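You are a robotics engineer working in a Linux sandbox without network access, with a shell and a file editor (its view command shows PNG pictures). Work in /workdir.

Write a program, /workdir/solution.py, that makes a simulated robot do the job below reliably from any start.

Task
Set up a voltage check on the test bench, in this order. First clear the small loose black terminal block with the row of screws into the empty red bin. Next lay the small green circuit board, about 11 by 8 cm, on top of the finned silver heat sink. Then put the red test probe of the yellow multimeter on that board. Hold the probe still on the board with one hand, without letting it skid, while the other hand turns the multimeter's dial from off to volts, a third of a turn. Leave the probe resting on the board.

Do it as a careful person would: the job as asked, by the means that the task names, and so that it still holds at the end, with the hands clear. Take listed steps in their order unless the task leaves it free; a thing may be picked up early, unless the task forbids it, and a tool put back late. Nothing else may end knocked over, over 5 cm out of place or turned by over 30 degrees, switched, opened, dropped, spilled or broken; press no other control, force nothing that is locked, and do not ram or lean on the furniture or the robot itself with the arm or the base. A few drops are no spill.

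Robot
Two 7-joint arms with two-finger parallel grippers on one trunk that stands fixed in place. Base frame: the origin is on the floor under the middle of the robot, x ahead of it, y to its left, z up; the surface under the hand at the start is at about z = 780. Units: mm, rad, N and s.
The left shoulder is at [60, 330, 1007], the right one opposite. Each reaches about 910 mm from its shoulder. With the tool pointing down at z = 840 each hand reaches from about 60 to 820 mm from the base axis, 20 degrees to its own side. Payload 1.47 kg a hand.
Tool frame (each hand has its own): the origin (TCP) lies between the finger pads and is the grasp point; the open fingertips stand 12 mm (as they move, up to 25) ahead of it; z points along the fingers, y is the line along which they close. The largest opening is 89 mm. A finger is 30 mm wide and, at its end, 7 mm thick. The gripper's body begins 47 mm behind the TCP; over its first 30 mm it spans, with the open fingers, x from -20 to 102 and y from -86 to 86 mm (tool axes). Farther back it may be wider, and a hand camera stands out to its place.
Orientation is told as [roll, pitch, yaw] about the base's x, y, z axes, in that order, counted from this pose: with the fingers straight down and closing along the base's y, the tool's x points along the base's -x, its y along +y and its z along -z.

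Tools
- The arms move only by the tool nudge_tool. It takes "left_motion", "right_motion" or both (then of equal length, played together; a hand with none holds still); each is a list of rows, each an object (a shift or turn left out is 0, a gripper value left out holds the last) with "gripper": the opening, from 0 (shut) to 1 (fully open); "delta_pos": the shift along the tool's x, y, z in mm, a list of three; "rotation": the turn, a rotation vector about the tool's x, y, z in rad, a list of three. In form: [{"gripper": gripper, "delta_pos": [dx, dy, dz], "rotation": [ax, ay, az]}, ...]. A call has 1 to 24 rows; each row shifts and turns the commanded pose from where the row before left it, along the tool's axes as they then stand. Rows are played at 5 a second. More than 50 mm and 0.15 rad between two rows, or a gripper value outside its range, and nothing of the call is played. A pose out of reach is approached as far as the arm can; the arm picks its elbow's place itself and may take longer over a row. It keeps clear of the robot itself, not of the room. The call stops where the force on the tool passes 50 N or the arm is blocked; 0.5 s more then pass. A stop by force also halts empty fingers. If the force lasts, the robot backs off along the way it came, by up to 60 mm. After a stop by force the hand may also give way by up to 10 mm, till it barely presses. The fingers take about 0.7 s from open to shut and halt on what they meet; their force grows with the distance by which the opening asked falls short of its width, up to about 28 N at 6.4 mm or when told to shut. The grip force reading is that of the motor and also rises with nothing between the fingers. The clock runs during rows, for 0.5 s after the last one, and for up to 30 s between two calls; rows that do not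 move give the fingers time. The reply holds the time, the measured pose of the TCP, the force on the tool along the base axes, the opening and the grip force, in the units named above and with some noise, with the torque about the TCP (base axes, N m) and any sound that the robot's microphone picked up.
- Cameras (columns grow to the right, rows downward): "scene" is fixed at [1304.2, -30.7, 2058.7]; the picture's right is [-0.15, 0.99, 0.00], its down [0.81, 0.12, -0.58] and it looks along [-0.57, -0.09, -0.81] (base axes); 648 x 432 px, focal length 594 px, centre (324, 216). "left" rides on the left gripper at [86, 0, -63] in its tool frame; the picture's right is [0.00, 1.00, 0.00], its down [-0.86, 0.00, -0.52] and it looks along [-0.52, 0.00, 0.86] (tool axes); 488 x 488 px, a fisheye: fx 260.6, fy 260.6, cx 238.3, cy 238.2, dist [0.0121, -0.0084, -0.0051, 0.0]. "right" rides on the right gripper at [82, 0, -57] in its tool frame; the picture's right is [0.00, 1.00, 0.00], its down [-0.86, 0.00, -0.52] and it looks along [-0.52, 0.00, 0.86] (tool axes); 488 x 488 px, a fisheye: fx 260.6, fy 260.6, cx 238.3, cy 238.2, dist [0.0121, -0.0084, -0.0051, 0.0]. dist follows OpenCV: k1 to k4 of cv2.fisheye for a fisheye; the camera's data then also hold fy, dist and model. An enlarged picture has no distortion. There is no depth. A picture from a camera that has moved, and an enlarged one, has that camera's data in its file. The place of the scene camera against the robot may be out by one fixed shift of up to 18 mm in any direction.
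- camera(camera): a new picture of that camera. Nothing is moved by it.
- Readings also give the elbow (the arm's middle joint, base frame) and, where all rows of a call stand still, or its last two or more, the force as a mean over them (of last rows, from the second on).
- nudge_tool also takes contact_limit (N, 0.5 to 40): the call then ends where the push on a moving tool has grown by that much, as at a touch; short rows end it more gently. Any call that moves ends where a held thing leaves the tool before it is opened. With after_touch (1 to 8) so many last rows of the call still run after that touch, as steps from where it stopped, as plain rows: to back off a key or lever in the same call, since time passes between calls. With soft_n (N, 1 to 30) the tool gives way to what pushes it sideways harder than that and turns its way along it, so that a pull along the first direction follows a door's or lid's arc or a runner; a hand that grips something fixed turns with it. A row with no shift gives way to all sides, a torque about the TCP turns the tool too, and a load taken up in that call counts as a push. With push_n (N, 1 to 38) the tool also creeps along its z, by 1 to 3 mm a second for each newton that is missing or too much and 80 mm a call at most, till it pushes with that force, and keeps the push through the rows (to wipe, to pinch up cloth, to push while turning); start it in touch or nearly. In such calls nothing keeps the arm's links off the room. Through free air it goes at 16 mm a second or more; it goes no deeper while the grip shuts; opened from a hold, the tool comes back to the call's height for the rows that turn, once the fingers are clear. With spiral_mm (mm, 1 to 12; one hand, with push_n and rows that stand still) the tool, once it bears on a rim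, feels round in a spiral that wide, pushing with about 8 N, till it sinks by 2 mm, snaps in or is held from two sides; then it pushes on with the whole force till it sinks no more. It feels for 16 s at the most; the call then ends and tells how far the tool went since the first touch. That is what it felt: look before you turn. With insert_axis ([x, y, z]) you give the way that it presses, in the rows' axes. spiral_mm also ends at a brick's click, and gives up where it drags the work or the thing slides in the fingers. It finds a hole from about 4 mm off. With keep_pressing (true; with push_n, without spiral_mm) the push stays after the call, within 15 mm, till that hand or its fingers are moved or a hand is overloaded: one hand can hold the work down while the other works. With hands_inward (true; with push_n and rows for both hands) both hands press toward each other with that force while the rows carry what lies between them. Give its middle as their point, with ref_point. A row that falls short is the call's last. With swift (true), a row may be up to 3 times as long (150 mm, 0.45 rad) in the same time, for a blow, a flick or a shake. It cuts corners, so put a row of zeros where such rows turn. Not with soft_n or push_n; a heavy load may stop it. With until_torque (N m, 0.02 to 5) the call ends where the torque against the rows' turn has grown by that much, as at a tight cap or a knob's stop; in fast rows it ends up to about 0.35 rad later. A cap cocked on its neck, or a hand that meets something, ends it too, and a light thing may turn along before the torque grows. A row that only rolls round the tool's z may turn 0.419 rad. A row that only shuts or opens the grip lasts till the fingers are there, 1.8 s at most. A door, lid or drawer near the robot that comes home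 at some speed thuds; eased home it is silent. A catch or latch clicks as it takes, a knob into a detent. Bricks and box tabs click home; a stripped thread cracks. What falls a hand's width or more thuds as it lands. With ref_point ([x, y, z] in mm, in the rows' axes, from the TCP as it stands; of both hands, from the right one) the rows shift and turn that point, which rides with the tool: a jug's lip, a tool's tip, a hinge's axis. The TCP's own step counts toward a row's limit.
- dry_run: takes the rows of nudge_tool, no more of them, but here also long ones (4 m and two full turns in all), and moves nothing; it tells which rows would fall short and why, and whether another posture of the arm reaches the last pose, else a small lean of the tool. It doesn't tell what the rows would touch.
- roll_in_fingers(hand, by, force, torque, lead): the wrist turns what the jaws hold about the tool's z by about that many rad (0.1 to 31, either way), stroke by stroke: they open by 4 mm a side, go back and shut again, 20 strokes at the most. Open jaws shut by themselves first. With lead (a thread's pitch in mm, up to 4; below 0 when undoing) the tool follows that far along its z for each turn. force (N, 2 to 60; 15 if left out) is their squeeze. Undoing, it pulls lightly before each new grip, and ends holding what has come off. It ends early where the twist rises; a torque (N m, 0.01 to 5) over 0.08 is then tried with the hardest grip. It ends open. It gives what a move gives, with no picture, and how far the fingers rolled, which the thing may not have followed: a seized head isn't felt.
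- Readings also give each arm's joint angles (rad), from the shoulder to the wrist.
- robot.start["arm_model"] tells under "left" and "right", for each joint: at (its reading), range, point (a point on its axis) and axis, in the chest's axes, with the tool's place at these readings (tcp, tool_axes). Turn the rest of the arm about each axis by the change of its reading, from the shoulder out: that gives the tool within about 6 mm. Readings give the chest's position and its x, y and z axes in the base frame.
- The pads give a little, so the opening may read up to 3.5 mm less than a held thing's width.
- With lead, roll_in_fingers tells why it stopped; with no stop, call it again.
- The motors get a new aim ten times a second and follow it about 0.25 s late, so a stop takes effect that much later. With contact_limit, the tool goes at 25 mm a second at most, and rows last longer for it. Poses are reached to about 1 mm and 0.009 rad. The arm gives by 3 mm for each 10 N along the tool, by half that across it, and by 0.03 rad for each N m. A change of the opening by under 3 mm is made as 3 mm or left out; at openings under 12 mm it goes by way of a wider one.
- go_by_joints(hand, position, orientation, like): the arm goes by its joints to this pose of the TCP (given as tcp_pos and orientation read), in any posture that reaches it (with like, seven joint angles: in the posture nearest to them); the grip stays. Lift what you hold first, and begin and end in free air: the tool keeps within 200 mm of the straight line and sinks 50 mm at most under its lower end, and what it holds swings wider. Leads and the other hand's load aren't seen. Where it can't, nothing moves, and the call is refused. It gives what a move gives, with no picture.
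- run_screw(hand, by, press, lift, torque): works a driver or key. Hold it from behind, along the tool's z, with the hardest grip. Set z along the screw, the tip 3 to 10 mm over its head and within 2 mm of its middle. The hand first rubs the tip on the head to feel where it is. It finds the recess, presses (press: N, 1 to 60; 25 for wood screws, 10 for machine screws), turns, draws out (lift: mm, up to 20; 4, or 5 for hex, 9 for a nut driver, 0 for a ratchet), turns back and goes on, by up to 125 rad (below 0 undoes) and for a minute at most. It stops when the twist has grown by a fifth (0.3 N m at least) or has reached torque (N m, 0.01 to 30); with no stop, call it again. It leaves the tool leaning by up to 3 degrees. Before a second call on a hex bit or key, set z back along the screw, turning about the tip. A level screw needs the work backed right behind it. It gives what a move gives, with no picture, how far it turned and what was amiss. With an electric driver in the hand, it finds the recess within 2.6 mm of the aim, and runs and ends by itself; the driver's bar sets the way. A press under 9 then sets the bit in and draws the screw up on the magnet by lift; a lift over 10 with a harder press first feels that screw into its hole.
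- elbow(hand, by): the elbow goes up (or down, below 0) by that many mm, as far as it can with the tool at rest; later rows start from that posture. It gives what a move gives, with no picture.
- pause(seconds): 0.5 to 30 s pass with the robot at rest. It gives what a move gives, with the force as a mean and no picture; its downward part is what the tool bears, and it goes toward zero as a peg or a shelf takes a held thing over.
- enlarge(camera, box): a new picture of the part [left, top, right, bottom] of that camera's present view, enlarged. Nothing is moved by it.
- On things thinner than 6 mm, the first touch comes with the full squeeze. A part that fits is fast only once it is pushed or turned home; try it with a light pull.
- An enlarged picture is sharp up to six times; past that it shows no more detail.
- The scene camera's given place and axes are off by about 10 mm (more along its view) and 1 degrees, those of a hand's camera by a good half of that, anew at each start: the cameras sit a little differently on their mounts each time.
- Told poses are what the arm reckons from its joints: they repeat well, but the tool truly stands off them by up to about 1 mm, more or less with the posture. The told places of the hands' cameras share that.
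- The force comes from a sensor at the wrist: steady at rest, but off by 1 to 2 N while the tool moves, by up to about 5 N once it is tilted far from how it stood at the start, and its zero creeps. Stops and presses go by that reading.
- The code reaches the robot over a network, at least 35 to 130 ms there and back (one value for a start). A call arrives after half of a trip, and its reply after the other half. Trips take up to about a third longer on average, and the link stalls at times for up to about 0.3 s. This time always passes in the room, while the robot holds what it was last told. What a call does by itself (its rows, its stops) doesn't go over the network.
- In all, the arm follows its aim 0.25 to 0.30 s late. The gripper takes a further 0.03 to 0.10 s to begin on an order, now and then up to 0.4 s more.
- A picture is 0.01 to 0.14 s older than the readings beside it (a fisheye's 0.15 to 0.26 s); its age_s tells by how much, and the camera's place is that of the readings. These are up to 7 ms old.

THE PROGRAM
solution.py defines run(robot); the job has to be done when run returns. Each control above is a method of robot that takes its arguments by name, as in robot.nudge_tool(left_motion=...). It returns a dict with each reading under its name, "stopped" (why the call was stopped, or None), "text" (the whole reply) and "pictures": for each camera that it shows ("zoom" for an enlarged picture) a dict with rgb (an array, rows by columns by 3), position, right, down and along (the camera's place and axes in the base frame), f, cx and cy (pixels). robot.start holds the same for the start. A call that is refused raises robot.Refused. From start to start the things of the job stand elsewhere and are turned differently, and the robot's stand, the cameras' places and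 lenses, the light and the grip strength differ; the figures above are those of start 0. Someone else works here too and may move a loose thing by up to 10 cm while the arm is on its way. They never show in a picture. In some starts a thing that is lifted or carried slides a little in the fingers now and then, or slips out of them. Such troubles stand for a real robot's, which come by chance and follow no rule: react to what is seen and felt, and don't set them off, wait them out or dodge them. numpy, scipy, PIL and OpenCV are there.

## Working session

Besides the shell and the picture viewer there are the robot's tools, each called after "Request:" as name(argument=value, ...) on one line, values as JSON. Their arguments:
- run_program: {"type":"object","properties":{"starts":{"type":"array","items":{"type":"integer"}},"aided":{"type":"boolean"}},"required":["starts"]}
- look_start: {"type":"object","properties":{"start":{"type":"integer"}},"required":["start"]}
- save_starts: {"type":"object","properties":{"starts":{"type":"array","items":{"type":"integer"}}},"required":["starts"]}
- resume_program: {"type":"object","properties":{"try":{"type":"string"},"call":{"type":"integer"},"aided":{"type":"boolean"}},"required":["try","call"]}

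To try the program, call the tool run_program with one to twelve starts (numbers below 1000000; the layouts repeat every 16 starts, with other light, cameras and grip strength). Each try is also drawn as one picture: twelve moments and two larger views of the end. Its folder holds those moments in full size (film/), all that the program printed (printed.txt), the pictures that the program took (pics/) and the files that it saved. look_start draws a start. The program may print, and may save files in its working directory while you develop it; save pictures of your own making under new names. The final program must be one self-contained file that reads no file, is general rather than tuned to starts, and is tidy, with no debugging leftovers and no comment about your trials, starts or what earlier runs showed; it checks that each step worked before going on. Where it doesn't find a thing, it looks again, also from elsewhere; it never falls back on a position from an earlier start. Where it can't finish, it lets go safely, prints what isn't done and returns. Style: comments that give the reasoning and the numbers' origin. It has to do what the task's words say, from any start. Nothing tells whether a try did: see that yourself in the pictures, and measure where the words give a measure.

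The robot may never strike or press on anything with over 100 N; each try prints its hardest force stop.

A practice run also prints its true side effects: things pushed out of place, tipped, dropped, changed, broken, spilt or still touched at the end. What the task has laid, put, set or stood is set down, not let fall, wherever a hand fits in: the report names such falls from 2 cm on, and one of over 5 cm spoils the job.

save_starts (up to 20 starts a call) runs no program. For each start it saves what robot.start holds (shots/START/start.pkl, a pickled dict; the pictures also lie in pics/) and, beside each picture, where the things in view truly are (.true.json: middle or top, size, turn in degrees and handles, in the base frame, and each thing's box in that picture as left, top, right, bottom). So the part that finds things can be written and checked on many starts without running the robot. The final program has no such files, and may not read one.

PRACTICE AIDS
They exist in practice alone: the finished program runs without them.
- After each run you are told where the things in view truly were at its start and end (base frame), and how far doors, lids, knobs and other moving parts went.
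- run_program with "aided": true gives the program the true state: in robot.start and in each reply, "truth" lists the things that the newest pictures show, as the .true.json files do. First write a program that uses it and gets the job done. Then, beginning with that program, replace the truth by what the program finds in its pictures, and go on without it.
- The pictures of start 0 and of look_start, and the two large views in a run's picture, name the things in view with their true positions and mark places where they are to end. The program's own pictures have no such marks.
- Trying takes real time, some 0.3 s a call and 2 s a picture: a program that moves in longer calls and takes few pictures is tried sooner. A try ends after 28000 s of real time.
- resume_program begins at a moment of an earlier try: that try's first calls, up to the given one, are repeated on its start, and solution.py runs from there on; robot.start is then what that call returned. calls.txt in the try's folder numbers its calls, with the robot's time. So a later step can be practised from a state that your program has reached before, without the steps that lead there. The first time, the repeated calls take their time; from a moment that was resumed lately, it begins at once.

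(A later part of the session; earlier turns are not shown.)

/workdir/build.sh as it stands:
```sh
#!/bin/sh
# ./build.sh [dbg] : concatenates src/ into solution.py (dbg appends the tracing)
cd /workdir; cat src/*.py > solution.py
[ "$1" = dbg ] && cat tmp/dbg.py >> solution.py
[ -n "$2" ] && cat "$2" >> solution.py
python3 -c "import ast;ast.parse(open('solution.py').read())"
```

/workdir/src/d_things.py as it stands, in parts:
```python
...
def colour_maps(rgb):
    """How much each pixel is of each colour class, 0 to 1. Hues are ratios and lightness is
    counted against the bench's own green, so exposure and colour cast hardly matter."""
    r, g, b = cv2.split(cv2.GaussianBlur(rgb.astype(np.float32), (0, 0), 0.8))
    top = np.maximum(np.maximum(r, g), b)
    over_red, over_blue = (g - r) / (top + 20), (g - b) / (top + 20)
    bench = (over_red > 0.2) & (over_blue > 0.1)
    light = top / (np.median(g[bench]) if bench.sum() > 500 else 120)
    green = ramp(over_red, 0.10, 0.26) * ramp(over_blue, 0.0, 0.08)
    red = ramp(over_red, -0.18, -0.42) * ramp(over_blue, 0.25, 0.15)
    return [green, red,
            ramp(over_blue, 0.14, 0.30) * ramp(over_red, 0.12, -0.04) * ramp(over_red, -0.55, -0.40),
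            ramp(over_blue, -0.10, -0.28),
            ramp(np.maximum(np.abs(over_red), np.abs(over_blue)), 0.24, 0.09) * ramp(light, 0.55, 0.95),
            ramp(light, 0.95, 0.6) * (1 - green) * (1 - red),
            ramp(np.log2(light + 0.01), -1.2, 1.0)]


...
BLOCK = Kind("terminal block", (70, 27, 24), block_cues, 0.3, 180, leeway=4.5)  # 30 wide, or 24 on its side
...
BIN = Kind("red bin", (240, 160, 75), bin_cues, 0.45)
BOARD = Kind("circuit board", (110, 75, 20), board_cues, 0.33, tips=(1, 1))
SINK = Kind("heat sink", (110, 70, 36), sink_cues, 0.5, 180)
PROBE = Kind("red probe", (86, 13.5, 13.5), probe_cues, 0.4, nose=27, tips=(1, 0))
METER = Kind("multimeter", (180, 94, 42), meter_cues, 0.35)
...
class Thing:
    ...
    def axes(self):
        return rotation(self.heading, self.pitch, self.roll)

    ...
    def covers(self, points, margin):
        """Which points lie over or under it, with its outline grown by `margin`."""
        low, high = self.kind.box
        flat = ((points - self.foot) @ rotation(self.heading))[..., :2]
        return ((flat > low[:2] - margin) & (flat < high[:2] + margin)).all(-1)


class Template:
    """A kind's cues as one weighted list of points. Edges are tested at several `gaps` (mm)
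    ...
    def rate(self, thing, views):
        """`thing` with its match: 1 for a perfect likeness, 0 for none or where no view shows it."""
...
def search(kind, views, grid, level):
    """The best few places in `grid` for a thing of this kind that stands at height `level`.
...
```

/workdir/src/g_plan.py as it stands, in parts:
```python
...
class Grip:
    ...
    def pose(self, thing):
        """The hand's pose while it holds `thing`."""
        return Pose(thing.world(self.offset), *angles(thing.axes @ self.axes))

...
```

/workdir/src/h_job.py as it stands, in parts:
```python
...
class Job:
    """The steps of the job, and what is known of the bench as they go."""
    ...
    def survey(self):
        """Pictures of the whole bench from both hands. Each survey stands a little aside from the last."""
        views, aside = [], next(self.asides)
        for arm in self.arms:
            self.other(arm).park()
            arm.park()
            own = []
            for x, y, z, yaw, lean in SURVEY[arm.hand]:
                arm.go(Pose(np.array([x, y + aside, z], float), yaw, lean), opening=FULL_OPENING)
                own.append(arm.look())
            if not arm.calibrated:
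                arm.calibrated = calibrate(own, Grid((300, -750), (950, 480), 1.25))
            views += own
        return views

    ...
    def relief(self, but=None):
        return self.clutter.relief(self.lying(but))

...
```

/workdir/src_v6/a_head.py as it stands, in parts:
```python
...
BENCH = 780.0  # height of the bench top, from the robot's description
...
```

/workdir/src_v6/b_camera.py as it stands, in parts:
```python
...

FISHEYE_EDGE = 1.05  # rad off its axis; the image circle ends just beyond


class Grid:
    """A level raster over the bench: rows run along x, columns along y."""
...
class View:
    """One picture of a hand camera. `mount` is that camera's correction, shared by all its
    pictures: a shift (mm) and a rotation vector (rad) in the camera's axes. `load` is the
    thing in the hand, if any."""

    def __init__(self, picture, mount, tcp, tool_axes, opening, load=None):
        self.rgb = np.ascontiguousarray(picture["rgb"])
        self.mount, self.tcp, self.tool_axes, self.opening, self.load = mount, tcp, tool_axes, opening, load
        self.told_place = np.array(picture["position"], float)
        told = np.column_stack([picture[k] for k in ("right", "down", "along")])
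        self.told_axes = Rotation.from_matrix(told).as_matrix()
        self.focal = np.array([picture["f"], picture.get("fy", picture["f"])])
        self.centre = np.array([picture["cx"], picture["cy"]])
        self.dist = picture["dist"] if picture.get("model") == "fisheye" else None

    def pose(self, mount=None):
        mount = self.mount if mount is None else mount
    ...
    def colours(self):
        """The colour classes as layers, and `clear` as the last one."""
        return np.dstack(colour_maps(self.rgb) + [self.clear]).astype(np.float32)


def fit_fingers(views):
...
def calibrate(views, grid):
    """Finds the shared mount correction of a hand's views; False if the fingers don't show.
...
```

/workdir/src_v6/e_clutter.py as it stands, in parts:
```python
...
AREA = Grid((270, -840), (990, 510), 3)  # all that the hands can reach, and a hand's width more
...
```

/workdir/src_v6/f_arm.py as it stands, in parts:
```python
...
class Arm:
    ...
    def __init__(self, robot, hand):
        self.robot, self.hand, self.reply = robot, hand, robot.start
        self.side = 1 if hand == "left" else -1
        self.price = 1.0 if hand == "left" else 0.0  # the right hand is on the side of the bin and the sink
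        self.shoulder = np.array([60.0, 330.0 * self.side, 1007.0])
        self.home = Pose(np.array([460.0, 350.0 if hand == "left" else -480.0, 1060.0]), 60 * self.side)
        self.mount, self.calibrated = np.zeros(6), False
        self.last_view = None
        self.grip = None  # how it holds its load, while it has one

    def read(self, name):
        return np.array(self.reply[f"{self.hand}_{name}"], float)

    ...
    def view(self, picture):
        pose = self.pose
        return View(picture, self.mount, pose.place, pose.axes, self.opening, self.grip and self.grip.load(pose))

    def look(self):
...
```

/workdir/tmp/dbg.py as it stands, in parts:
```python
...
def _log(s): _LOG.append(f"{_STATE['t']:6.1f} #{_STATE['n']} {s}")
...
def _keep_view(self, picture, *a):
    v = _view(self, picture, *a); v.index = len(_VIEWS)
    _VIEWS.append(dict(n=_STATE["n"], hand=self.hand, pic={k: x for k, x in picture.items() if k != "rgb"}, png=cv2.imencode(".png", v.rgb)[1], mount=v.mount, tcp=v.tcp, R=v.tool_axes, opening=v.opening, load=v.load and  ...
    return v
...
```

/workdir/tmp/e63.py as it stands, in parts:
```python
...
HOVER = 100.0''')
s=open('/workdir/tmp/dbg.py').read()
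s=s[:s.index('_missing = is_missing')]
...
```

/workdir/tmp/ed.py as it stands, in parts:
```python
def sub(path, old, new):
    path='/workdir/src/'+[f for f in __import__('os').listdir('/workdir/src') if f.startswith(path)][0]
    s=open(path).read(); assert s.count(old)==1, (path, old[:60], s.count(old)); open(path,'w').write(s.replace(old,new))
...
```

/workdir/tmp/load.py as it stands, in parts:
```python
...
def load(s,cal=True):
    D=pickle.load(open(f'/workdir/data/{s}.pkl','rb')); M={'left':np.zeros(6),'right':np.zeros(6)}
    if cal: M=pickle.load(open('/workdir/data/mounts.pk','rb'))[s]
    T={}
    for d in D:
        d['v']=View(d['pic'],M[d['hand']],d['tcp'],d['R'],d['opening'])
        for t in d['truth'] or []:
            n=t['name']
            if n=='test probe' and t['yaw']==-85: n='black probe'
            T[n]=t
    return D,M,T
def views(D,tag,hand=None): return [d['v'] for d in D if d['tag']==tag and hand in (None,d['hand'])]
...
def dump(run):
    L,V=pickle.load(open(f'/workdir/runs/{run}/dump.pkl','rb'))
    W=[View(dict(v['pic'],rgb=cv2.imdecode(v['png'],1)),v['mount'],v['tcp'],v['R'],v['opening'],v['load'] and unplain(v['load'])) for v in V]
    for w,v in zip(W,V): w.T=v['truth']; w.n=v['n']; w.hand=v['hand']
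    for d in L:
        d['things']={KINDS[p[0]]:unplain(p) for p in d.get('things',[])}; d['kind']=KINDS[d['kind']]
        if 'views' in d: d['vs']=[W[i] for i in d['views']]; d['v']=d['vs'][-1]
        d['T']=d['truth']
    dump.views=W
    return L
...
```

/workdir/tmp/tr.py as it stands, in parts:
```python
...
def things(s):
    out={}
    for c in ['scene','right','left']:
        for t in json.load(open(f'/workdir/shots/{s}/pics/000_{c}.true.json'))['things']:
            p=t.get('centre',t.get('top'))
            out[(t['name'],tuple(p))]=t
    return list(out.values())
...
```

```bash
cd /workdir/tmp && cat > cast5.py <<'EOF'
import glob,cv2,numpy as np,re,sys
def est(ims,q):
    s=np.vstack([cv2.resize(im,None,fx=.25,fy=.25,interpolation=cv2.INTER_AREA).reshape(-1,3) for im in ims]).astype(float)
    r,g,b=s.T; gr=g/(r+b+40)
    m=np.median(s[gr>np.quantile(gr,q)],0); return np.log(m[[0,2]]/m[1])
np.set_printoptions(precision=3,suppress=True,linewidth=150)
A={'left':[],'right':[]}
for d in sorted(glob.glob('../runs/0[23]*')):
    for h in A:
        fs=sorted(glob.glob(f'{d}/pics/*_{h}.png'))[1:5]
        if len(fs)==4 and '360' not in d: A[h].append([cv2.imread(f)[...,::-1] for f in fs])
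for q in (0.75,0.67,0.6):
    for h in A:
        e=np.array([est(x,q) for x in A[h]]); print(q,h,len(e),e.mean(0),np.exp(e.mean(0)),e.std(0),np.abs(e-e.mean(0)).max(0))
    for gain in ([1.36,1,.76],[.74,1,1.36],[1,.8,1],[1,1.25,1]):
        gain=np.array(gain); e=np.array([est([np.clip(i*gain,0,255).astype(np.uint8) for i in x],q)-est(x,q) for x in A['right'][:12]])-np.log(gain[[0,2]]/gain[1]); print('    ',gain,e.mean(0),e.std(0))
    print('  360',est([cv2.imread(f)[...,::-1] for f in sorted(glob.glob('../runs/033_start360/pics/*_right.png'))[1:5]],q))
EOF
python3 cast5.py; ls
```

```text
0.75 left 99 [-0.909 -0.434] [0.403 0.648] [0.041 0.04 ] [0.112 0.099]
0.75 right 99 [-0.957 -0.44 ] [0.384 0.644] [0.05  0.041] [0.228 0.106]
     [1.36 1.   0.76] [-0.012 -0.009] [0.01  0.011]
     [0.74 1.   1.36] [-0.012 -0.007] [0.014 0.008]
     [1.  0.8 1. ] [0.004 0.003] [0.008 0.005]
     [1.   1.25 1.  ] [0.005 0.003] [0.007 0.003]
  360 [-0.496 -0.715]
0.67 left 99 [-0.84 -0.42] [0.432 0.657] [0.039 0.04 ] [0.102 0.096]
0.67 right 99 [-0.896 -0.426] [0.408 0.653] [0.049 0.04 ] [0.222 0.103]
     [1.36 1.   0.76] [-0.01  -0.009] [0.01  0.006]
     [0.74 1.   1.36] [-0.005 -0.006] [0.013 0.005]
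     [1.  0.8 1. ] [0.005 0.009] [0.004 0.007]
     [1.   1.25 1.  ] [0.002 0.003] [0.003 0.006]
  360 [-0.427 -0.693]
0.6 left 99 [-0.804 -0.419] [0.448 0.658] [0.039 0.04 ] [0.121 0.101]
0.6 right 99 [-0.852 -0.421] [0.427 0.657] [0.047 0.04 ] [0.21  0.109]
     [1.36 1.   0.76] [-0.011 -0.011] [0.007 0.007]
     [0.74 1.   1.36] [-0.01  -0.008] [0.012 0.004]
     [1.  0.8 1. ] [0.002 0.004] [0.005 0.007]
     [1.   1.25 1.  ] [0.003 0.003] [0.003 0.003]
  360 [-0.395 -0.693]
c1.py
cal.py
cams.py
cast.pk
cast.py
cast2.pk
cast2.py
cast3.py
cast4.py
cast5.py
collect.py
d1.py
dbg.py
dv.py
e1.py
e2.py
e3.py
e4.py
e5.py
e50.py
e51.py
e53.py
e55.py
e57.py
e58.py
e59.py
e60.py
e61.py
e62.py
e63.py
ed.py
ed1.py
ed2.py
ed3.py
ed4.py
f1.py
f1.txt
f2.py
f2.txt
f3.py
fb.pk
fb_data.py
fb_test.py
fb_test2.py
g.py
inhand.pk
inhand.py
lay.py
lg.sh
lib0.py
lib1.py
load.py
m.png
mont.py
p1.py
p16.png
p17.png
p18.png
p19.png
p2.py
p20.png
p21.png
p22.png
p23.png
p24.png
p25.png
p26.png
p27.png
p28.png
p29.png
p30.png
p31.png
plain.py
q1.py
scene0.png
scene1.png
scene2.png
scene3.png
st.py
sum.sh
t52.py
t54.py
t56.py
t58.py
t59.py
t60.py
t61.py
t62.py
t63.py
tidy1.py
tr.py
tune.py
v1.py
v10.py
v11.py
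v12.py
v13.py
v14.py
v2.py
v3.py
v4.py
v5.py
v6.py
v7.py
v8.py
v9.py
x_drop.py
x_posture.py
x_pull.py
x_resume.py
x_rim.py
x_slip.py
x_under.py
```

```bash
cd /workdir && cp -r src src_v6b && cat tmp/ed.py && cd tmp && python3 - <<'EOF'
from ed import *
sub('b','''FISHEYE_EDGE = 1.05  # rad off its axis; the image circle ends just beyond
''','''FISHEYE_EDGE = 1.05  # rad off its axis; the image circle ends just beyond
BENCH_HUE = np.array([0.42, 1.0, 0.655])  # its red, green and blue as a camera without a cast shows them
''')
sub('b','''    """One picture of a hand camera. `mount` is that camera's correction, shared by all its
    pictures: a shift (mm) and a rotation vector (rad) in the camera's axes. `load` is the
    thing in the hand, if any."""

    def __init__(self, picture, mount, tcp, tool_axes, opening, load=None):
        self.rgb = np.ascontiguousarray(picture["rgb"])
        self.mount, self.tcp, self.tool_axes, self.opening, self.load = mount, tcp, tool_axes, opening, load
''','''    """One picture of a hand camera. All its pictures share that camera's corrections: `mount`,
    a shift (mm) and a rotation vector (rad) in the camera's axes, and `gains` for its colours.
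    `load` is the thing in the hand, if any."""

    def __init__(self, picture, mount, gains, tcp, tool_axes, opening, load=None):
        self.rgb, self.mount, self.gains = np.ascontiguousarray(picture["rgb"]), mount, gains
        self.tcp, self.tool_axes, self.opening, self.load = tcp, tool_axes, opening, load
''')
sub('b','''        return np.dstack(colour_maps(self.rgb) + [self.clear]).astype(np.float32)

''','''        return np.dstack(colour_maps(np.minimum(self.rgb * self.gains, 255)) + [self.clear]).astype(np.float32)


def white_balance(views):
    """The gains that undo a camera's colour cast. The greenest third of a survey's pictures is bench.
    No gain is under 1, so that what has burnt out stays white."""
    pixels = np.vstack([cv2.blur(view.rgb, (4, 4))[::4, ::4].reshape(-1, 3) for view in views]).astype(float)
    greenness = pixels[:, 1] / (pixels[:, 0] + pixels[:, 2] + 40)  # the 40 keeps grain in the dark from counting
    gains = BENCH_HUE / np.median(pixels[greenness > np.quantile(greenness, 2 / 3)], 0)
    return gains / gains.min()

''')
sub('f','''        self.mount, self.calibrated = np.zeros(6), False
''','''        self.mount, self.gains, self.calibrated = np.zeros(6), np.ones(3), False
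''')
sub('f','''        return View(picture, self.mount, pose.place, pose.axes, self.opening, self.grip and self.grip.load(pose))
''','''        load = self.grip and self.grip.load(pose)
        return View(picture, self.mount, self.gains, pose.place, pose.axes, self.opening, load)
''')
sub('h','''            if not arm.calibrated:
''','''            arm.gains[:] = white_balance(own)
            if not arm.calibrated:
''')
sub('d','''    """How much each pixel is of each colour class, 0 to 1. Hues are ratios and lightness is
    counted against the bench's own green, so exposure and colour cast hardly matter."""''','''    """How much each pixel is of each colour class, 0 to 1. Hues are ratios and lightness is
    counted against the bench's own green, so exposure hardly matters."""''')
EOF
python3 - <<'EOF'
import re
s=open('/workdir/tmp/load.py').read()
s=s.replace("d['v']=View(d['pic'],M[d['hand']],d['tcp']","d['v']=View(d['pic'],M[d['hand']],GA[d['hand']],d['tcp']").replace("    T={}\n","    T={}; GA={'left':np.ones(3),'right':np.ones(3)}\n")
s=s.replace("v['mount'],v['tcp']","v['mount'],v.get('gains',np.ones(3)),v['tcp']")
open('/workdir/tmp/load.py','w').write(s)
s=open('/workdir/tmp/dbg.py').read()
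s=s.replace("mount=v.mount,","mount=v.mount, gains=v.gains,")
open('/workdir/tmp/dbg.py','w').write(s)
EOF
grep -n "View(" *.py | head -20; python3 - <<'EOF'
from load import *
D,M,T=load(16); print([(d['tag'],d['hand']) for d in D])
EOF
```

```text
def sub(path, old, new):
    path='/workdir/src/'+[f for f in __import__('os').listdir('/workdir/src') if f.startswith(path)][0]
    s=open(path).read(); assert s.count(old)==1, (path, old[:60], s.count(old)); open(path,'w').write(s.replace(old,new))
def swap(path, start, end, new):
    path='/workdir/src/'+[f for f in __import__('os').listdir('/workdir/src') if f.startswith(path)][0]
    s=open(path).read(); a=s.index(start); b=s.index(end,a) if end else len(s); open(path,'w').write(s[:a]+new+s[b:])
e57.py:92:        return View(picture, self.mount, pose.place, pose.axes, self.opening, masked)
e58.py:16:        return View(picture, self.mount, pose.place, pose.axes, self.opening, self.grip and self.grip.load(pose))
ed2.py:170:sub('f', "return View(picture, self.mount, self.pose.place, self.axes, self.opening, self.grip and self.grip.load(self.pose))",
ed2.py:171: "pose = self.pose\n        return View(picture, self.mount, pose.place, pose.axes, self.opening, self.grip and self.grip.load(pose))")
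fb_data.py:27:            v=View(*p); row.append(v.sample(v.rgb,t.world(Grid((-50,-30),(50,30),0.5).at(28))))
fb_test.py:14:    c=cases[i]; vs=[View(*p) for p in c['views']]; grid=Grid(c['low'],c['low']+440,2.5); s=f"{i:2} {c['run'][-7:]:8}{c['true'][2]:.0f} "
fb_test2.py:3:    c=cases[i]; vs=[View(*p) for p in c['views']]; b=Thing(BIN,np.array([*c['bin'][0][:2],780.]),c['bin'][1]+270)
load.py:9:        d['v']=View(d['pic'],M[d['hand']],GA[d['hand']],d['tcp'],d['R'],d['opening'])
load.py:26:    W=[View(dict(v['pic'],rgb=cv2.imdecode(v['png'],1)),v['mount'],v.get('gains',np.ones(3)),v['tcp'],v['R'],v['opening'],v['load'] and unplain(v['load'])) for v in V]
plain.py:14:        out[int(n[:3])]=View(d,mount,c-R@off,R,88.8)
t60.py:4:    k=KINDS[d['kind']]; w=View(*d['view']); pose=Pose(w.tcp,*angles(w.tool_axes@FINGERS_DOWN)); g=Grip(k,*d['g'])
[('start', 'left'), ('start', 'right'), ('survey', 'right'), ('survey', 'right'), ('survey', 'right'), ('survey', 'right'), ('terminal block', 'right'), ('terminal block zoom', 'right'), ('control board', 'right'), ('control board zoom', 'right'), ('heat sink', 'right'), ('heat sink zoom', 'right'), ('test probe', 'right'), ('test probe zoom', 'right'), ('survey', 'left'), ('survey', 'left'), ('survey', 'left'), ('survey', 'left'), ('multimeter', 'left'), ('multimeter zoom', 'left')]
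```

```bash
cd /workdir/tmp && cat > wb1.py <<'EOF'
from load import *
import copy
np.set_printoptions(precision=2,suppress=True,linewidth=160)
runs=[os.path.basename(os.path.dirname(f)) for f in sorted(glob.glob('../runs/0[23]*/dump.pkl'))]
runs=[r for r in runs if int(r[:3])>=22 and not r.startswith('032')]
KS=[BLOCK,BIN,BOARD,SINK,PROBE,METER]
def variant(W,cast,wb):
    out=[]
    for h in ('left','right'):
        g=np.ones(3); own=[]
        for w in W:
            if w.hand!=h: continue
            v=copy.copy(w); v.__dict__.pop('colours',None); v.gains=g; v.rgb=np.clip(w.rgb*np.array(cast),0,255).astype(np.uint8); own.append(v)
        if wb: g[:]=white_balance(own)
        out+=own
    return out
V=[('raw',[1,1,1],0),('wb',[1,1,1],1),('orange raw',[1.36,1,.76],0),('orange',[1.36,1,.76],1),('blue',[.74,1,1.36],1),('magenta',[1.1,.85,1.1],1),('green',[.9,1.15,.9],1),('dark',[.5,.5,.5],1),('bright',[1.6,1.6,1.6],1)]
R={n:[] for n,_,_ in V}
for r in runs[int(sys.argv[1])::2]:
    try: L=dump(r)
    except Exception as e: print(r,e); continue
    d=next((d for d in L if d['call']=='plan_move'),None)
    if d is None: continue
    W=dump.views[2:10]
    for w in W: w.clear
    for n,c,wb in V:
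        vs=variant(W,c,wb); R[n].append([Template(k,[3]).rate(d['things'][k],vs).match for k in KS])
print([(k.name,k.least) for k in KS],len(R['raw']))
for n in R: a=np.array(R[n]); print(f'{n:12}',' mean',a.mean(0),' min',a.min(0))
EOF
(OMP_NUM_THREADS=1 python3 wb1.py 0 > w0.txt & OMP_NUM_THREADS=1 python3 wb1.py 1 > w1.txt; wait); cat w0.txt w1.txt
```

```text
[('terminal block', 0.3), ('red bin', 0.45), ('circuit board', 0.33), ('heat sink', 0.5), ('red probe', 0.4), ('multimeter', 0.35)] 41
raw           mean [0.49 0.8  0.6  0.82 0.68 0.55]  min [0.38 0.58 0.49 0.59 0.41 0.44]
wb            mean [0.5  0.8  0.6  0.82 0.67 0.53]  min [0.39 0.59 0.48 0.6  0.4  0.41]
orange raw    mean [0.51 0.77 0.16 0.28 0.66 0.47]  min [0.41 0.59 0.09 0.12 0.36 0.35]
orange        mean [0.5  0.8  0.61 0.82 0.67 0.52]  min [0.38 0.58 0.48 0.6  0.39 0.39]
blue          mean [0.49 0.8  0.61 0.83 0.67 0.52]  min [0.38 0.59 0.48 0.59 0.4  0.39]
magenta       mean [0.5  0.8  0.6  0.82 0.67 0.53]  min [0.39 0.59 0.48 0.6  0.4  0.4 ]
green         mean [0.5  0.8  0.6  0.82 0.67 0.53]  min [0.39 0.59 0.48 0.59 0.4  0.4 ]
dark          mean [0.47 0.77 0.58 0.8  0.67 0.54]  min [0.37 0.55 0.47 0.57 0.41 0.44]
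bright        mean [0.5  0.79 0.6  0.82 0.65 0.48]  min [0.37 0.57 0.49 0.6  0.4  0.36]
[('terminal block', 0.3), ('red bin', 0.45), ('circuit board', 0.33), ('heat sink', 0.5), ('red probe', 0.4), ('multimeter', 0.35)] 40
raw           mean [0.49 0.78 0.58 0.81 0.66 0.54]  min [0.32 0.59 0.49 0.67 0.34 0.42]
wb            mean [0.49 0.79 0.58 0.82 0.66 0.53]  min [0.31 0.62 0.51 0.68 0.33 0.42]
orange raw    mean [0.5  0.76 0.14 0.26 0.64 0.45]  min [0.34 0.56 0.08 0.09 0.29 0.36]
orange        mean [0.49 0.78 0.59 0.82 0.65 0.51]  min [0.31 0.62 0.51 0.69 0.32 0.37]
blue          mean [0.49 0.78 0.59 0.83 0.66 0.51]  min [0.31 0.62 0.51 0.69 0.32 0.38]
magenta       mean [0.49 0.79 0.58 0.82 0.66 0.53]  min [0.32 0.62 0.5  0.68 0.32 0.42]
green         mean [0.49 0.79 0.58 0.82 0.66 0.53]  min [0.32 0.62 0.51 0.69 0.32 0.41]
dark          mean [0.47 0.75 0.56 0.8  0.66 0.53]  min [0.3  0.58 0.48 0.66 0.35 0.43]
bright        mean [0.49 0.77 0.58 0.82 0.63 0.47]  min [0.31 0.62 0.5  0.69 0.33 0.32]
```

```bash
cd /workdir/tmp && cat > wb2.py <<'EOF'
from load import *
import copy
np.set_printoptions(precision=2,suppress=True,linewidth=160)
runs=[os.path.basename(os.path.dirname(f)) for f in sorted(glob.glob('../runs/02[456]*/dump.pkl'))][:16]
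KS=[BLOCK,BIN,BOARD,SINK,PROBE,METER]
rng=np.random.default_rng(0)
def variant(W,f):
    out=[]; errs=[]
    for h in ('left','right'):
        g=np.ones(3); m=np.zeros(6); own=[]
        for w in W:
            if w.hand!=h: continue
            v=copy.copy(w); v.__dict__.pop('colours',None); v.__dict__.pop('clear',None); v.gains=g; old=w.mount; v.mount=m; v.rgb=np.clip(f(w.rgb.astype(np.float32)),0,255).astype(np.uint8); own.append(v)
        g[:]=white_balance(own); ok=calibrate(own, Grid((300, -750), (950, 480), 1.25))
        errs.append(np.linalg.norm((m-old)[:3]) if ok else 99)
        out+=own
    return out,max(errs)
V=dict(wb=lambda x:x, blur=lambda x:cv2.GaussianBlur(x,(0,0),1.5), noise=lambda x:x+rng.normal(0,10,x.shape), dark=lambda x:x*0.4+rng.normal(0,3,x.shape), bright=lambda x:x*1.8)
R={n:[] for n in V}
for r in runs[int(sys.argv[1])::2]:
    L=dump(r); d=next((d for d in L if d['call']=='plan_move'),None); W=dump.views[2:10]
    for n,f in V.items():
        vs,e=variant(W,f); row=[];fal=[]
        for k in KS:
            F=search(k,vs,AREA,BENCH); t=d['things'][k]
            row.append(max([x.match for x in F if np.linalg.norm(x.foot-t.foot)<10]+[0])); fal.append(max([x.match for x in F if np.linalg.norm(x.foot-t.foot)>=10]+[0]))
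        R[n].append(row+fal+[e])
print([(k.name,k.least) for k in KS])
for n in R: a=np.array(R[n]); print(f'{n:7}',' mean',a.mean(0)[:6],' min',a.min(0)[:6],' false',a.max(0)[6:12],'mount',a[:,12].mean().round(1),a[:,12].max().round(1))
EOF
(OMP_NUM_THREADS=1 OPENCV_FOR_THREADS_NUM=1 timeout 560 python3 wb2.py 0 > w0.txt & OMP_NUM_THREADS=1 OPENCV_FOR_THREADS_NUM=1 timeout 560 python3 wb2.py 1 > w1.txt; wait); cat w0.txt w1.txt
```

```text
[('terminal block', 0.3), ('red bin', 0.45), ('circuit board', 0.33), ('heat sink', 0.5), ('red probe', 0.4), ('multimeter', 0.35)]
wb       mean [0.5  0.79 0.57 0.81 0.69 0.53]  min [0.43 0.63 0.53 0.59 0.41 0.41]  false [0.26 0.4  0.14 0.46 0.43 0.11] mount 0.0 0.0
blur     mean [0.44 0.79 0.5  0.74 0.67 0.45]  min [0.36 0.62 0.46 0.52 0.39 0.38]  false [0.23 0.4  0.13 0.42 0.35 0.11] mount 0.3 0.5
noise    mean [0.48 0.78 0.54 0.78 0.63 0.47]  min [0.38 0.66 0.47 0.54 0.38 0.37]  false [0.23 0.36 0.11 0.3  0.5  0.1 ] mount 0.6 0.9
dark     mean [0.44 0.76 0.52 0.76 0.65 0.48]  min [0.36 0.64 0.46 0.58 0.41 0.41]  false [0.25 0.41 0.13 0.46 0.3  0.11] mount 0.5 0.8
bright   mean [0.5  0.78 0.56 0.81 0.64 0.41]  min [0.44 0.67 0.52 0.62 0.42 0.35]  false [0.26 0.37 0.14 0.46 0.43 0.11] mount 0.1 0.2
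[('terminal block', 0.3), ('red bin', 0.45), ('circuit board', 0.33), ('heat sink', 0.5), ('red probe', 0.4), ('multimeter', 0.35)]
wb       mean [0.49 0.79 0.58 0.79 0.67 0.54]  min [0.36 0.65 0.51 0.73 0.48 0.48]  false [0.23 0.34 0.18 0.27 0.35 0.11] mount 0.0 0.0
blur     mean [0.43 0.78 0.48 0.71 0.65 0.46]  min [0.3  0.65 0.43 0.63 0.45 0.39]  false [0.23 0.36 0.15 0.25 0.34 0.12] mount 0.3 0.6
noise    mean [0.48 0.77 0.57 0.77 0.63 0.5 ]  min [0.37 0.64 0.46 0.69 0.44 0.42]  false [0.22 0.31 0.18 0.27 0.5  0.12] mount 0.6 1.0
dark     mean [0.44 0.71 0.55 0.74 0.64 0.52]  min [0.35 0.62 0.46 0.66 0.4  0.47]  false [0.24 0.29 0.17 0.26 0.32 0.15] mount 0.6 0.9
bright   mean [0.48 0.76 0.56 0.79 0.61 0.43]  min [0.32 0.67 0.49 0.72 0.48 0.37]  false [0.22 0.32 0.18 0.3  0.32 0.11] mount 0.1 0.2
```

```bash
cd /workdir/tmp && cat > wb3.py <<'EOF'
from load import *
runs=[os.path.basename(os.path.dirname(f)) for f in sorted(glob.glob('../runs/0[23]*/dump.pkl'))]
runs=[r for r in runs if int(r[:3])>=22 and not r.startswith('032')]
for r in runs[int(sys.argv[1])::2]:
    L=dump(r); d=next((d for d in L if d['call']=='plan_move'),None); W=dump.views[2:10]
    if d is None: continue
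    for h in ('left','right'):
        own=[w for w in W if w.hand==h]; g=white_balance(own)
        for w in own: w.gains=g
    for k in (PROBE,BLOCK,SINK):
        F=search(k,W,AREA,BENCH); t=d['things'][k]
        tr=max([x.match for x in F if np.linalg.norm(x.foot-t.foot)<15]+[0]); fa=[x for x in F if np.linalg.norm(x.foot-t.foot)>=15][0]
        if fa.match>k.least-0.05 or tr<k.least+0.05: print(r,'L',int(r.split('start')[1])%16,k.name,f'true {tr:.2f} false {fa.match:.2f} s{fa.seen:.2f} at',fa.foot.round(),round(fa.heading),'bin' if d['things'][BIN].covers(fa.foot,30) else '')
EOF
(OMP_NUM_THREADS=1 OPENCV_FOR_THREADS_NUM=1 timeout 560 python3 wb3.py 0 > w0.txt & OMP_NUM_THREADS=1 OPENCV_FOR_THREADS_NUM=1 timeout 560 python3 wb3.py 1 > w1.txt; wait); cat w0.txt w1.txt | sort -k4,5 -k3n
```

```text
Traceback (most recent call last):
  File "/workdir/tmp/wb3.py", line 12, in <module>
    tr=max([x.match for x in F if np.linalg.norm(x.foot-t.foot)<15]+[0]); fa=[x for x in F if np.linalg.norm(x.foot-t.foot)>=15][0]
                                                                             ~~~~~~~~~~~~~~~~~~~~~~~~~~~~~~~~~~~~~~~~~~~~~~~~~~~^^^
IndexError: list index out of range
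Traceback (most recent call last):
  File "/workdir/tmp/wb3.py", line 12, in <module>
    tr=max([x.match for x in F if np.linalg.norm(x.foot-t.foot)<15]+[0]); fa=[x for x in F if np.linalg.norm(x.foot-t.foot)>=15][0]
                                                                             ~~~~~~~~~~~~~~~~~~~~~~~~~~~~~~~~~~~~~~~~~~~~~~~~~~~^^^
IndexError: list index out of range
```

```bash
cd /workdir/tmp && sed -i 's/>=15\]\[0\]/>=15]+[replace(t,match=0)]; fa=fa[0]/' wb3.py && (OMP_NUM_THREADS=1 OPENCV_FOR_THREADS_NUM=1 timeout 560 python3 wb3.py 0 > w0.txt & OMP_NUM_THREADS=1 OPENCV_FOR_THREADS_NUM=1 timeout 560 python3 wb3.py 1 > w1.txt; wait); cat w0.txt w1.txt | sort -k4,5 -k3n
```

```text
025_start159 L 15 heat sink true 0.83 false 0.46 s1.00 at [ 446. -292.  780.] -3 
022_start129 L 1 red probe true 0.75 false 0.41 s1.00 at [474. -25. 780.] 266 
025_start161 L 1 red probe true 0.78 false 0.42 s1.00 at [475. -28. 780.] 267 
024_start146 L 2 red probe true 0.77 false 0.35 s1.00 at [ 444. -163.  780.] 238 
022_start135 L 7 red probe true 0.71 false 0.36 s1.00 at [677.  55. 780.] 215 
024_start151 L 7 red probe true 0.73 false 0.38 s1.00 at [682.  61. 780.] 214 
027_start200 L 8 red probe true 0.44 false 0.22 s1.00 at [635. 191. 780.] 94 
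027_start248 L 8 red probe true 0.44 false 0.20 s1.00 at [640. 132. 780.] 273 
024_start153 L 9 red probe true 0.64 false 0.36 s1.00 at [416.  25. 780.] 177 
026_start169 L 9 red probe true 0.71 false 0.42 s1.00 at [417.  25. 780.] 177 
033_start363 L 11 red probe true 0.77 false 0.39 s1.00 at [498.  54. 780.] 316 
023_start140 L 12 red probe true 0.40 false 0.19 s1.00 at [446.  17. 780.] 196 
024_start140 L 12 red probe true 0.41 false 0.19 s1.00 at [446.  18. 780.] 196 
033_start364 L 12 red probe true 0.40 false 0.23 s1.00 at [443.  18. 780.] 196 
025_start157 L 13 red probe true 0.73 false 0.43 s1.00 at [437. -71. 780.] 271 
030_start317 L 13 red probe true 0.77 false 0.42 s1.00 at [440. -72. 780.] 271 
031_start333 L 13 red probe true 0.78 false 0.47 s1.00 at [437. -70. 780.] 271 
023_start142 L 14 red probe true 0.80 false 0.36 s1.00 at [372.   6. 780.] 239 
025_start158 L 14 red probe true 0.75 false 0.35 s1.00 at [371.   4. 780.] 238 
022_start129 L 1 terminal block true 0.58 false 0.35 s1.00 at [ 866. -389.  780.] 163 
022_start136 L 8 terminal block true 0.34 false 0.21 s1.00 at [560. 272. 780.] 102 
027_start248 L 8 terminal block true 0.32 false 0.17 s0.86 at [916. 466. 780.] -2 
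025_start159 L 15 terminal block true 0.52 false 0.26 s1.00 at [744. 486. 780.] 94 
```

```bash
cd /workdir && cat > tmp/x_pull.py <<'EOF'


# ---- practice harness: probe step only, and the first attempt is always a pull by the lead
_to_do = Job.to_do
Job.to_do = lambda self: [s for s in _to_do(self) if "bench" in s[0] or "leave" in s[0]]
_xd, _xp, _pulled = best_drag, best_picks, []
_xclear = Job.drag_clear
def _forced(self, arm, kind):
    global best_drag, best_picks
    if kind is PROBE and not _pulled:
        _pulled.append(1)
        _log(f"TIGHT {_xp([arm], self.things[kind], self.relief(but=kind), self.failed)[0][0]:.1f}")
        best_drag = lambda *a: (99, None, None)
        best_picks = lambda *a: [(30, None, None)]
    try:
        return _xclear(self, arm, kind)
    finally:
        best_drag, best_picks = _xd, _xp
Job.drag_clear = _forced
ATTEMPTS = 5
EOF
./build.sh dbg tmp/x_pull.py && python3 -c "import solution"
```

```text
(no output)
```

Request:
run_program(starts=[360,364,355,363], aided=true)

```text
start 360: the program ran to its end; ended at 138 s after 58 calls; force stops 0; side effects: none; picture: runs/037_start360/film.png
truly, at the start (base frame, mm): terminal block middle [770.0, -223.0, 792.0], turned -177.0 degrees; red reject bin top [534.0, -514.0, 784.0], turned -82.0 degrees; control board middle [620.0, -210.0, 790.0], turned 0.0 degrees; heat sink middle [419.0, -185.0, 798.0], turned -43.0 degrees; test probe middle [635.0, 176.0, 787.0], turned 94.0 degrees; multimeter dial middle [463.0, 270.0, 833.0], turned to 0.0 degrees (shut 0.0, open 240.0); load bank handwheel middle [540.0, 133.0, 828.0], turned to 0.0 degrees (shut 0.0, open 180.0); multimeter middle [478.0, 274.0, 800.0], turned -78.0 degrees; test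 probe middle [514.0, -26.0, 787.0], turned -85.0 degrees; bench breaker lever middle [650.0, 296.0, 877.0], turned to 60.0 degrees (shut 0.0, open 60.0); probe lead middle [400.0, 156.0, 705.0]; probe lead middle [368.0, 169.0, 693.0]; scope probe middle [618.0, -106.0, 787.0], turned -82.0 degrees; parts bin middle [534.0, -514.0, 817.0], turned -82.0 degrees
truly, at the end (base frame, mm): terminal block middle [770.0, -223.0, 792.0], turned -177.0 degrees; red reject bin top [534.0, -514.0, 784.0], turned -82.0 degrees; control board middle [620.0, -210.0, 790.0], turned 0.0 degrees; heat sink middle [419.0, -185.0, 798.0], turned -43.0 degrees; test probe middle [626.0, -214.0, 807.0], turned -47.0 degrees; multimeter dial middle [463.0, 270.0, 833.0], turned to 0.0 degrees (shut 0.0, open 240.0); bench breaker lever middle [650.0, 296.0, 877.0], turned to 60.0 degrees (shut 0.0, open 60.0); multimeter middle [478.0, 274.0, 800.0], turned -78.0 degrees; parts bin middle [534.0, -514.0, 817.0], turned -82.0 degrees; load bank handwheel middle [540.0, 133.0, 828.0], turned to 0.0 degrees (shut 0.0, open 180.0); bit case middle [680.0, 555.0, 794.0], turned -85.0 degrees; probe lead middle [368.0, 168.0, 693.0]
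truly, parts that move: multimeter dial turns from 0 (shut) to 240 (open) degrees: 0 at the start, 0 to 0 on the way, 0 at the end; load bank handwheel turns from 0 (shut) to 180 (open) degrees: 0 at the start, 0 to 0 on the way, 0 at the end; bench breaker lever turns from 0 (shut) to 60 (open) degrees: 60 at the start, 60 to 60 on the way, 60 at the end
Done.
t=138 calls=58 pics=15 cpu=30

start 364: the program ran to its end; ended at 110 s after 48 calls; force stops 0; side effects: none; picture: runs/037_start364/film.png
truly, at the start (base frame, mm): terminal block middle [692.0, -430.0, 792.0], turned -53.0 degrees; red reject bin top [502.0, -580.0, 784.0], turned 30.0 degrees; control board middle [620.0, -260.0, 790.0], turned 0.0 degrees; heat sink middle [445.0, -230.0, 798.0], turned -57.0 degrees; test probe middle [506.0, 32.0, 788.0], turned 12.0 degrees; multimeter dial middle [463.0, 220.0, 833.0], turned to 0.0 degrees (shut 0.0, open 240.0); load bank handwheel middle [540.0, 83.0, 828.0], turned to 0.0 degrees (shut 0.0, open 180.0); multimeter middle [478.0, 224.0, 800.0], turned -78.0 degrees; bench breaker lever middle [650.0, 246.0, 877.0], turned to 60.0 degrees (shut 0.0, open 60.0); test probe middle [515.0, -76.0, 787.0], turned -85.0 degrees
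truly, at the end (base frame, mm): terminal block middle [692.0, -430.0, 792.0], turned -53.0 degrees; red reject bin top [502.0, -580.0, 784.0], turned 30.0 degrees; control board middle [619.0, -261.0, 790.0], turned 1.0 degrees; heat sink middle [445.0, -230.0, 798.0], turned -57.0 degrees; test probe middle [624.0, -266.0, 807.0], turned -47.0 degrees; multimeter dial middle [463.0, 220.0, 833.0], turned to 0.0 degrees (shut 0.0, open 240.0); parts bin middle [502.0, -580.0, 817.0], turned 30.0 degrees; bench breaker lever middle [650.0, 246.0, 877.0], turned to 60.0 degrees (shut 0.0, open 60.0); multimeter middle [478.0, 224.0, 800.0], turned -78.0 degrees; load bank handwheel middle [540.0, 83.0, 828.0], turned to 0.0 degrees (shut 0.0, open 180.0); bit case middle [680.0, 505.0, 794.0], turned -85.0 degrees; probe lead middle [366.0, 116.0, 694.0]
truly, parts that move: multimeter dial turns from 0 (shut) to 240 (open) degrees: 0 at the start, 0 to 0 on the way, 0 at the end; load bank handwheel turns from 0 (shut) to 180 (open) degrees: 0 at the start, 0 to 0 on the way, 0 at the end; bench breaker lever turns from 0 (shut) to 60 (open) degrees: 60 at the start, 60 to 60 on the way, 60 at the end; meter box range dial turns from 0 (shut) to 240 (open) degrees: 0 at the start, 0 to 0 on the way, 0 at the end; meter box power switch turns from 0 (shut) to 60 (open) degrees: 60 at the start, 60 to 60 on the way, 60 at the end
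Done.
t=110 calls=48 pics=15 cpu=25

start 355: the program ran to its end; ended at 96 s after 45 calls; force stops 0; side effects: none; picture: runs/037_start355/film.png
truly, at the start (base frame, mm): terminal block middle [779.0, -365.0, 792.0], turned -11.0 degrees; red reject bin top [545.0, -496.0, 784.0], turned 70.0 degrees; control board middle [640.0, -217.0, 790.0], turned -2.0 degrees; heat sink middle [459.0, -196.0, 798.0], turned -105.0 degrees; test probe middle [686.0, 130.0, 787.0], turned 20.0 degrees; multimeter dial middle [463.0, 270.0, 833.0], turned to 0.0 degrees (shut 0.0, open 240.0); load bank handwheel middle [540.0, 133.0, 828.0], turned to 0.0 degrees (shut 0.0, open 180.0); multimeter middle [478.0, 274.0, 800.0], turned -78.0 degrees; test probe middle [514.0, -26.0, 787.0], turned -85.0 degrees; bench breaker lever middle [650.0, 296.0, 877.0], turned to 60.0 degrees (shut 0.0, open 60.0); probe lead middle [390.0, 159.0, 693.0]; probe lead middle [367.0, 169.0, 693.0]; parts bin middle [545.0, -496.0, 817.0], turned 70.0 degrees; scope probe middle [618.0, -106.0, 787.0], turned -82.0 degrees
truly, at the end (base frame, mm): terminal block middle [779.0, -365.0, 792.0], turned -11.0 degrees; red reject bin top [545.0, -496.0, 784.0], turned 70.0 degrees; control board middle [641.0, -217.0, 790.0], turned -2.0 degrees; heat sink middle [459.0, -196.0, 798.0], turned -105.0 degrees; test probe middle [646.0, -220.0, 807.0], turned -46.0 degrees; multimeter dial middle [463.0, 270.0, 833.0], turned to 0.0 degrees (shut 0.0, open 240.0); parts bin middle [545.0, -496.0, 817.0], turned 70.0 degrees; bench breaker lever middle [650.0, 296.0, 877.0], turned to 60.0 degrees (shut 0.0, open 60.0); multimeter middle [478.0, 274.0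, 800.0], turned -78.0 degrees; load bank handwheel middle [540.0, 133.0, 828.0], turned to 0.0 degrees (shut 0.0, open 180.0); bit case middle [680.0, 555.0, 794.0], turned -85.0 degrees; probe lead middle [368.0, 168.0, 693.0]
truly, parts that move: multimeter dial turns from 0 (shut) to 240 (open) degrees: 0 at the start, 0 to 0 on the way, 0 at the end; load bank handwheel turns from 0 (shut) to 180 (open) degrees: 0 at the start, 0 to 0 on the way, 0 at the end; bench breaker lever turns from 0 (shut) to 60 (open) degrees: 60 at the start, 60 to 60 on the way, 60 at the end; meter box range dial turns from 0 (shut) to 240 (open) degrees: 0 at the start, 0 to 0 on the way, 0 at the end; meter box power switch turns from 0 (shut) to 60 (open) degrees: 60 at the start, 60 to 60 on the way, 60 at the end
Done.
t=96 calls=45 pics=14 cpu=22

start 363: the program ran to its end; ended at 108 s after 47 calls; force stops 0; side effects: none; picture: runs/037_start363/film.png
truly, at the start (base frame, mm): terminal block middle [821.0, -322.0, 792.0], turned -115.0 degrees; red reject bin top [636.0, -532.0, 784.0], turned -132.0 degrees; control board middle [641.0, -296.0, 790.0], turned -60.0 degrees; heat sink middle [449.0, -240.0, 798.0], turned 130.0 degrees; test probe middle [493.0, 58.0, 787.0], turned -44.0 degrees; multimeter dial middle [513.0, 270.0, 833.0], turned to 0.0 degrees (shut 0.0, open 240.0); load bank handwheel middle [590.0, 133.0, 828.0], turned to 0.0 degrees (shut 0.0, open 180.0); test probe middle [564.0, -26.0, 787.0], turned -85.0 degrees; multimeter middle [528.0, 274.0, 800.0], turned -78.0 degrees; probe lead middle [417.0, 169.0, 693.0]; bench breaker lever middle [700.0, 296.0, 877.0], turned to 60.0 degrees (shut 0.0, open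 60.0); scope probe middle [668.0, -106.0, 787.0], turned -82.0 degrees
truly, at the end (base frame, mm): terminal block middle [821.0, -322.0, 792.0], turned -115.0 degrees; red reject bin top [636.0, -532.0, 784.0], turned -132.0 degrees; control board middle [642.0, -296.0, 790.0], turned -60.0 degrees; heat sink middle [449.0, -240.0, 798.0], turned 130.0 degrees; test probe middle [647.0, -301.0, 807.0], turned -55.0 degrees; multimeter dial middle [513.0, 270.0, 833.0], turned to 0.0 degrees (shut 0.0, open 240.0); multimeter middle [528.0, 274.0, 800.0], turned -78.0 degrees; bench breaker lever middle [700.0, 296.0, 877.0], turned to 60.0 degrees (shut 0.0, open 60.0); parts bin middle [636.0, -532.0, 817.0], turned -132.0 degrees; load bank handwheel middle [590.0, 133.0, 828.0], turned to 0.0 degrees (shut 0.0, open 180.0); probe lead middle [417.0, 167.0, 691.0]; bit case middle [730.0, 555.0, 794.0], turned -85.0 degrees
truly, parts that move: multimeter dial turns from 0 (shut) to 240 (open) degrees: 0 at the start, 0 to 0 on the way, 0 at the end; load bank handwheel turns from 0 (shut) to 180 (open) degrees: 0 at the start, 0 to 0 on the way, 0 at the end; bench breaker lever turns from 0 (shut) to 60 (open) degrees: 60 at the start, 60 to 60 on the way, 60 at the end; meter box power switch turns from 0 (shut) to 60 (open) degrees: 60 at the start, 60 to 60 on the way, 60 at the end
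Done.
t=108 calls=47 pics=14 cpu=22
```

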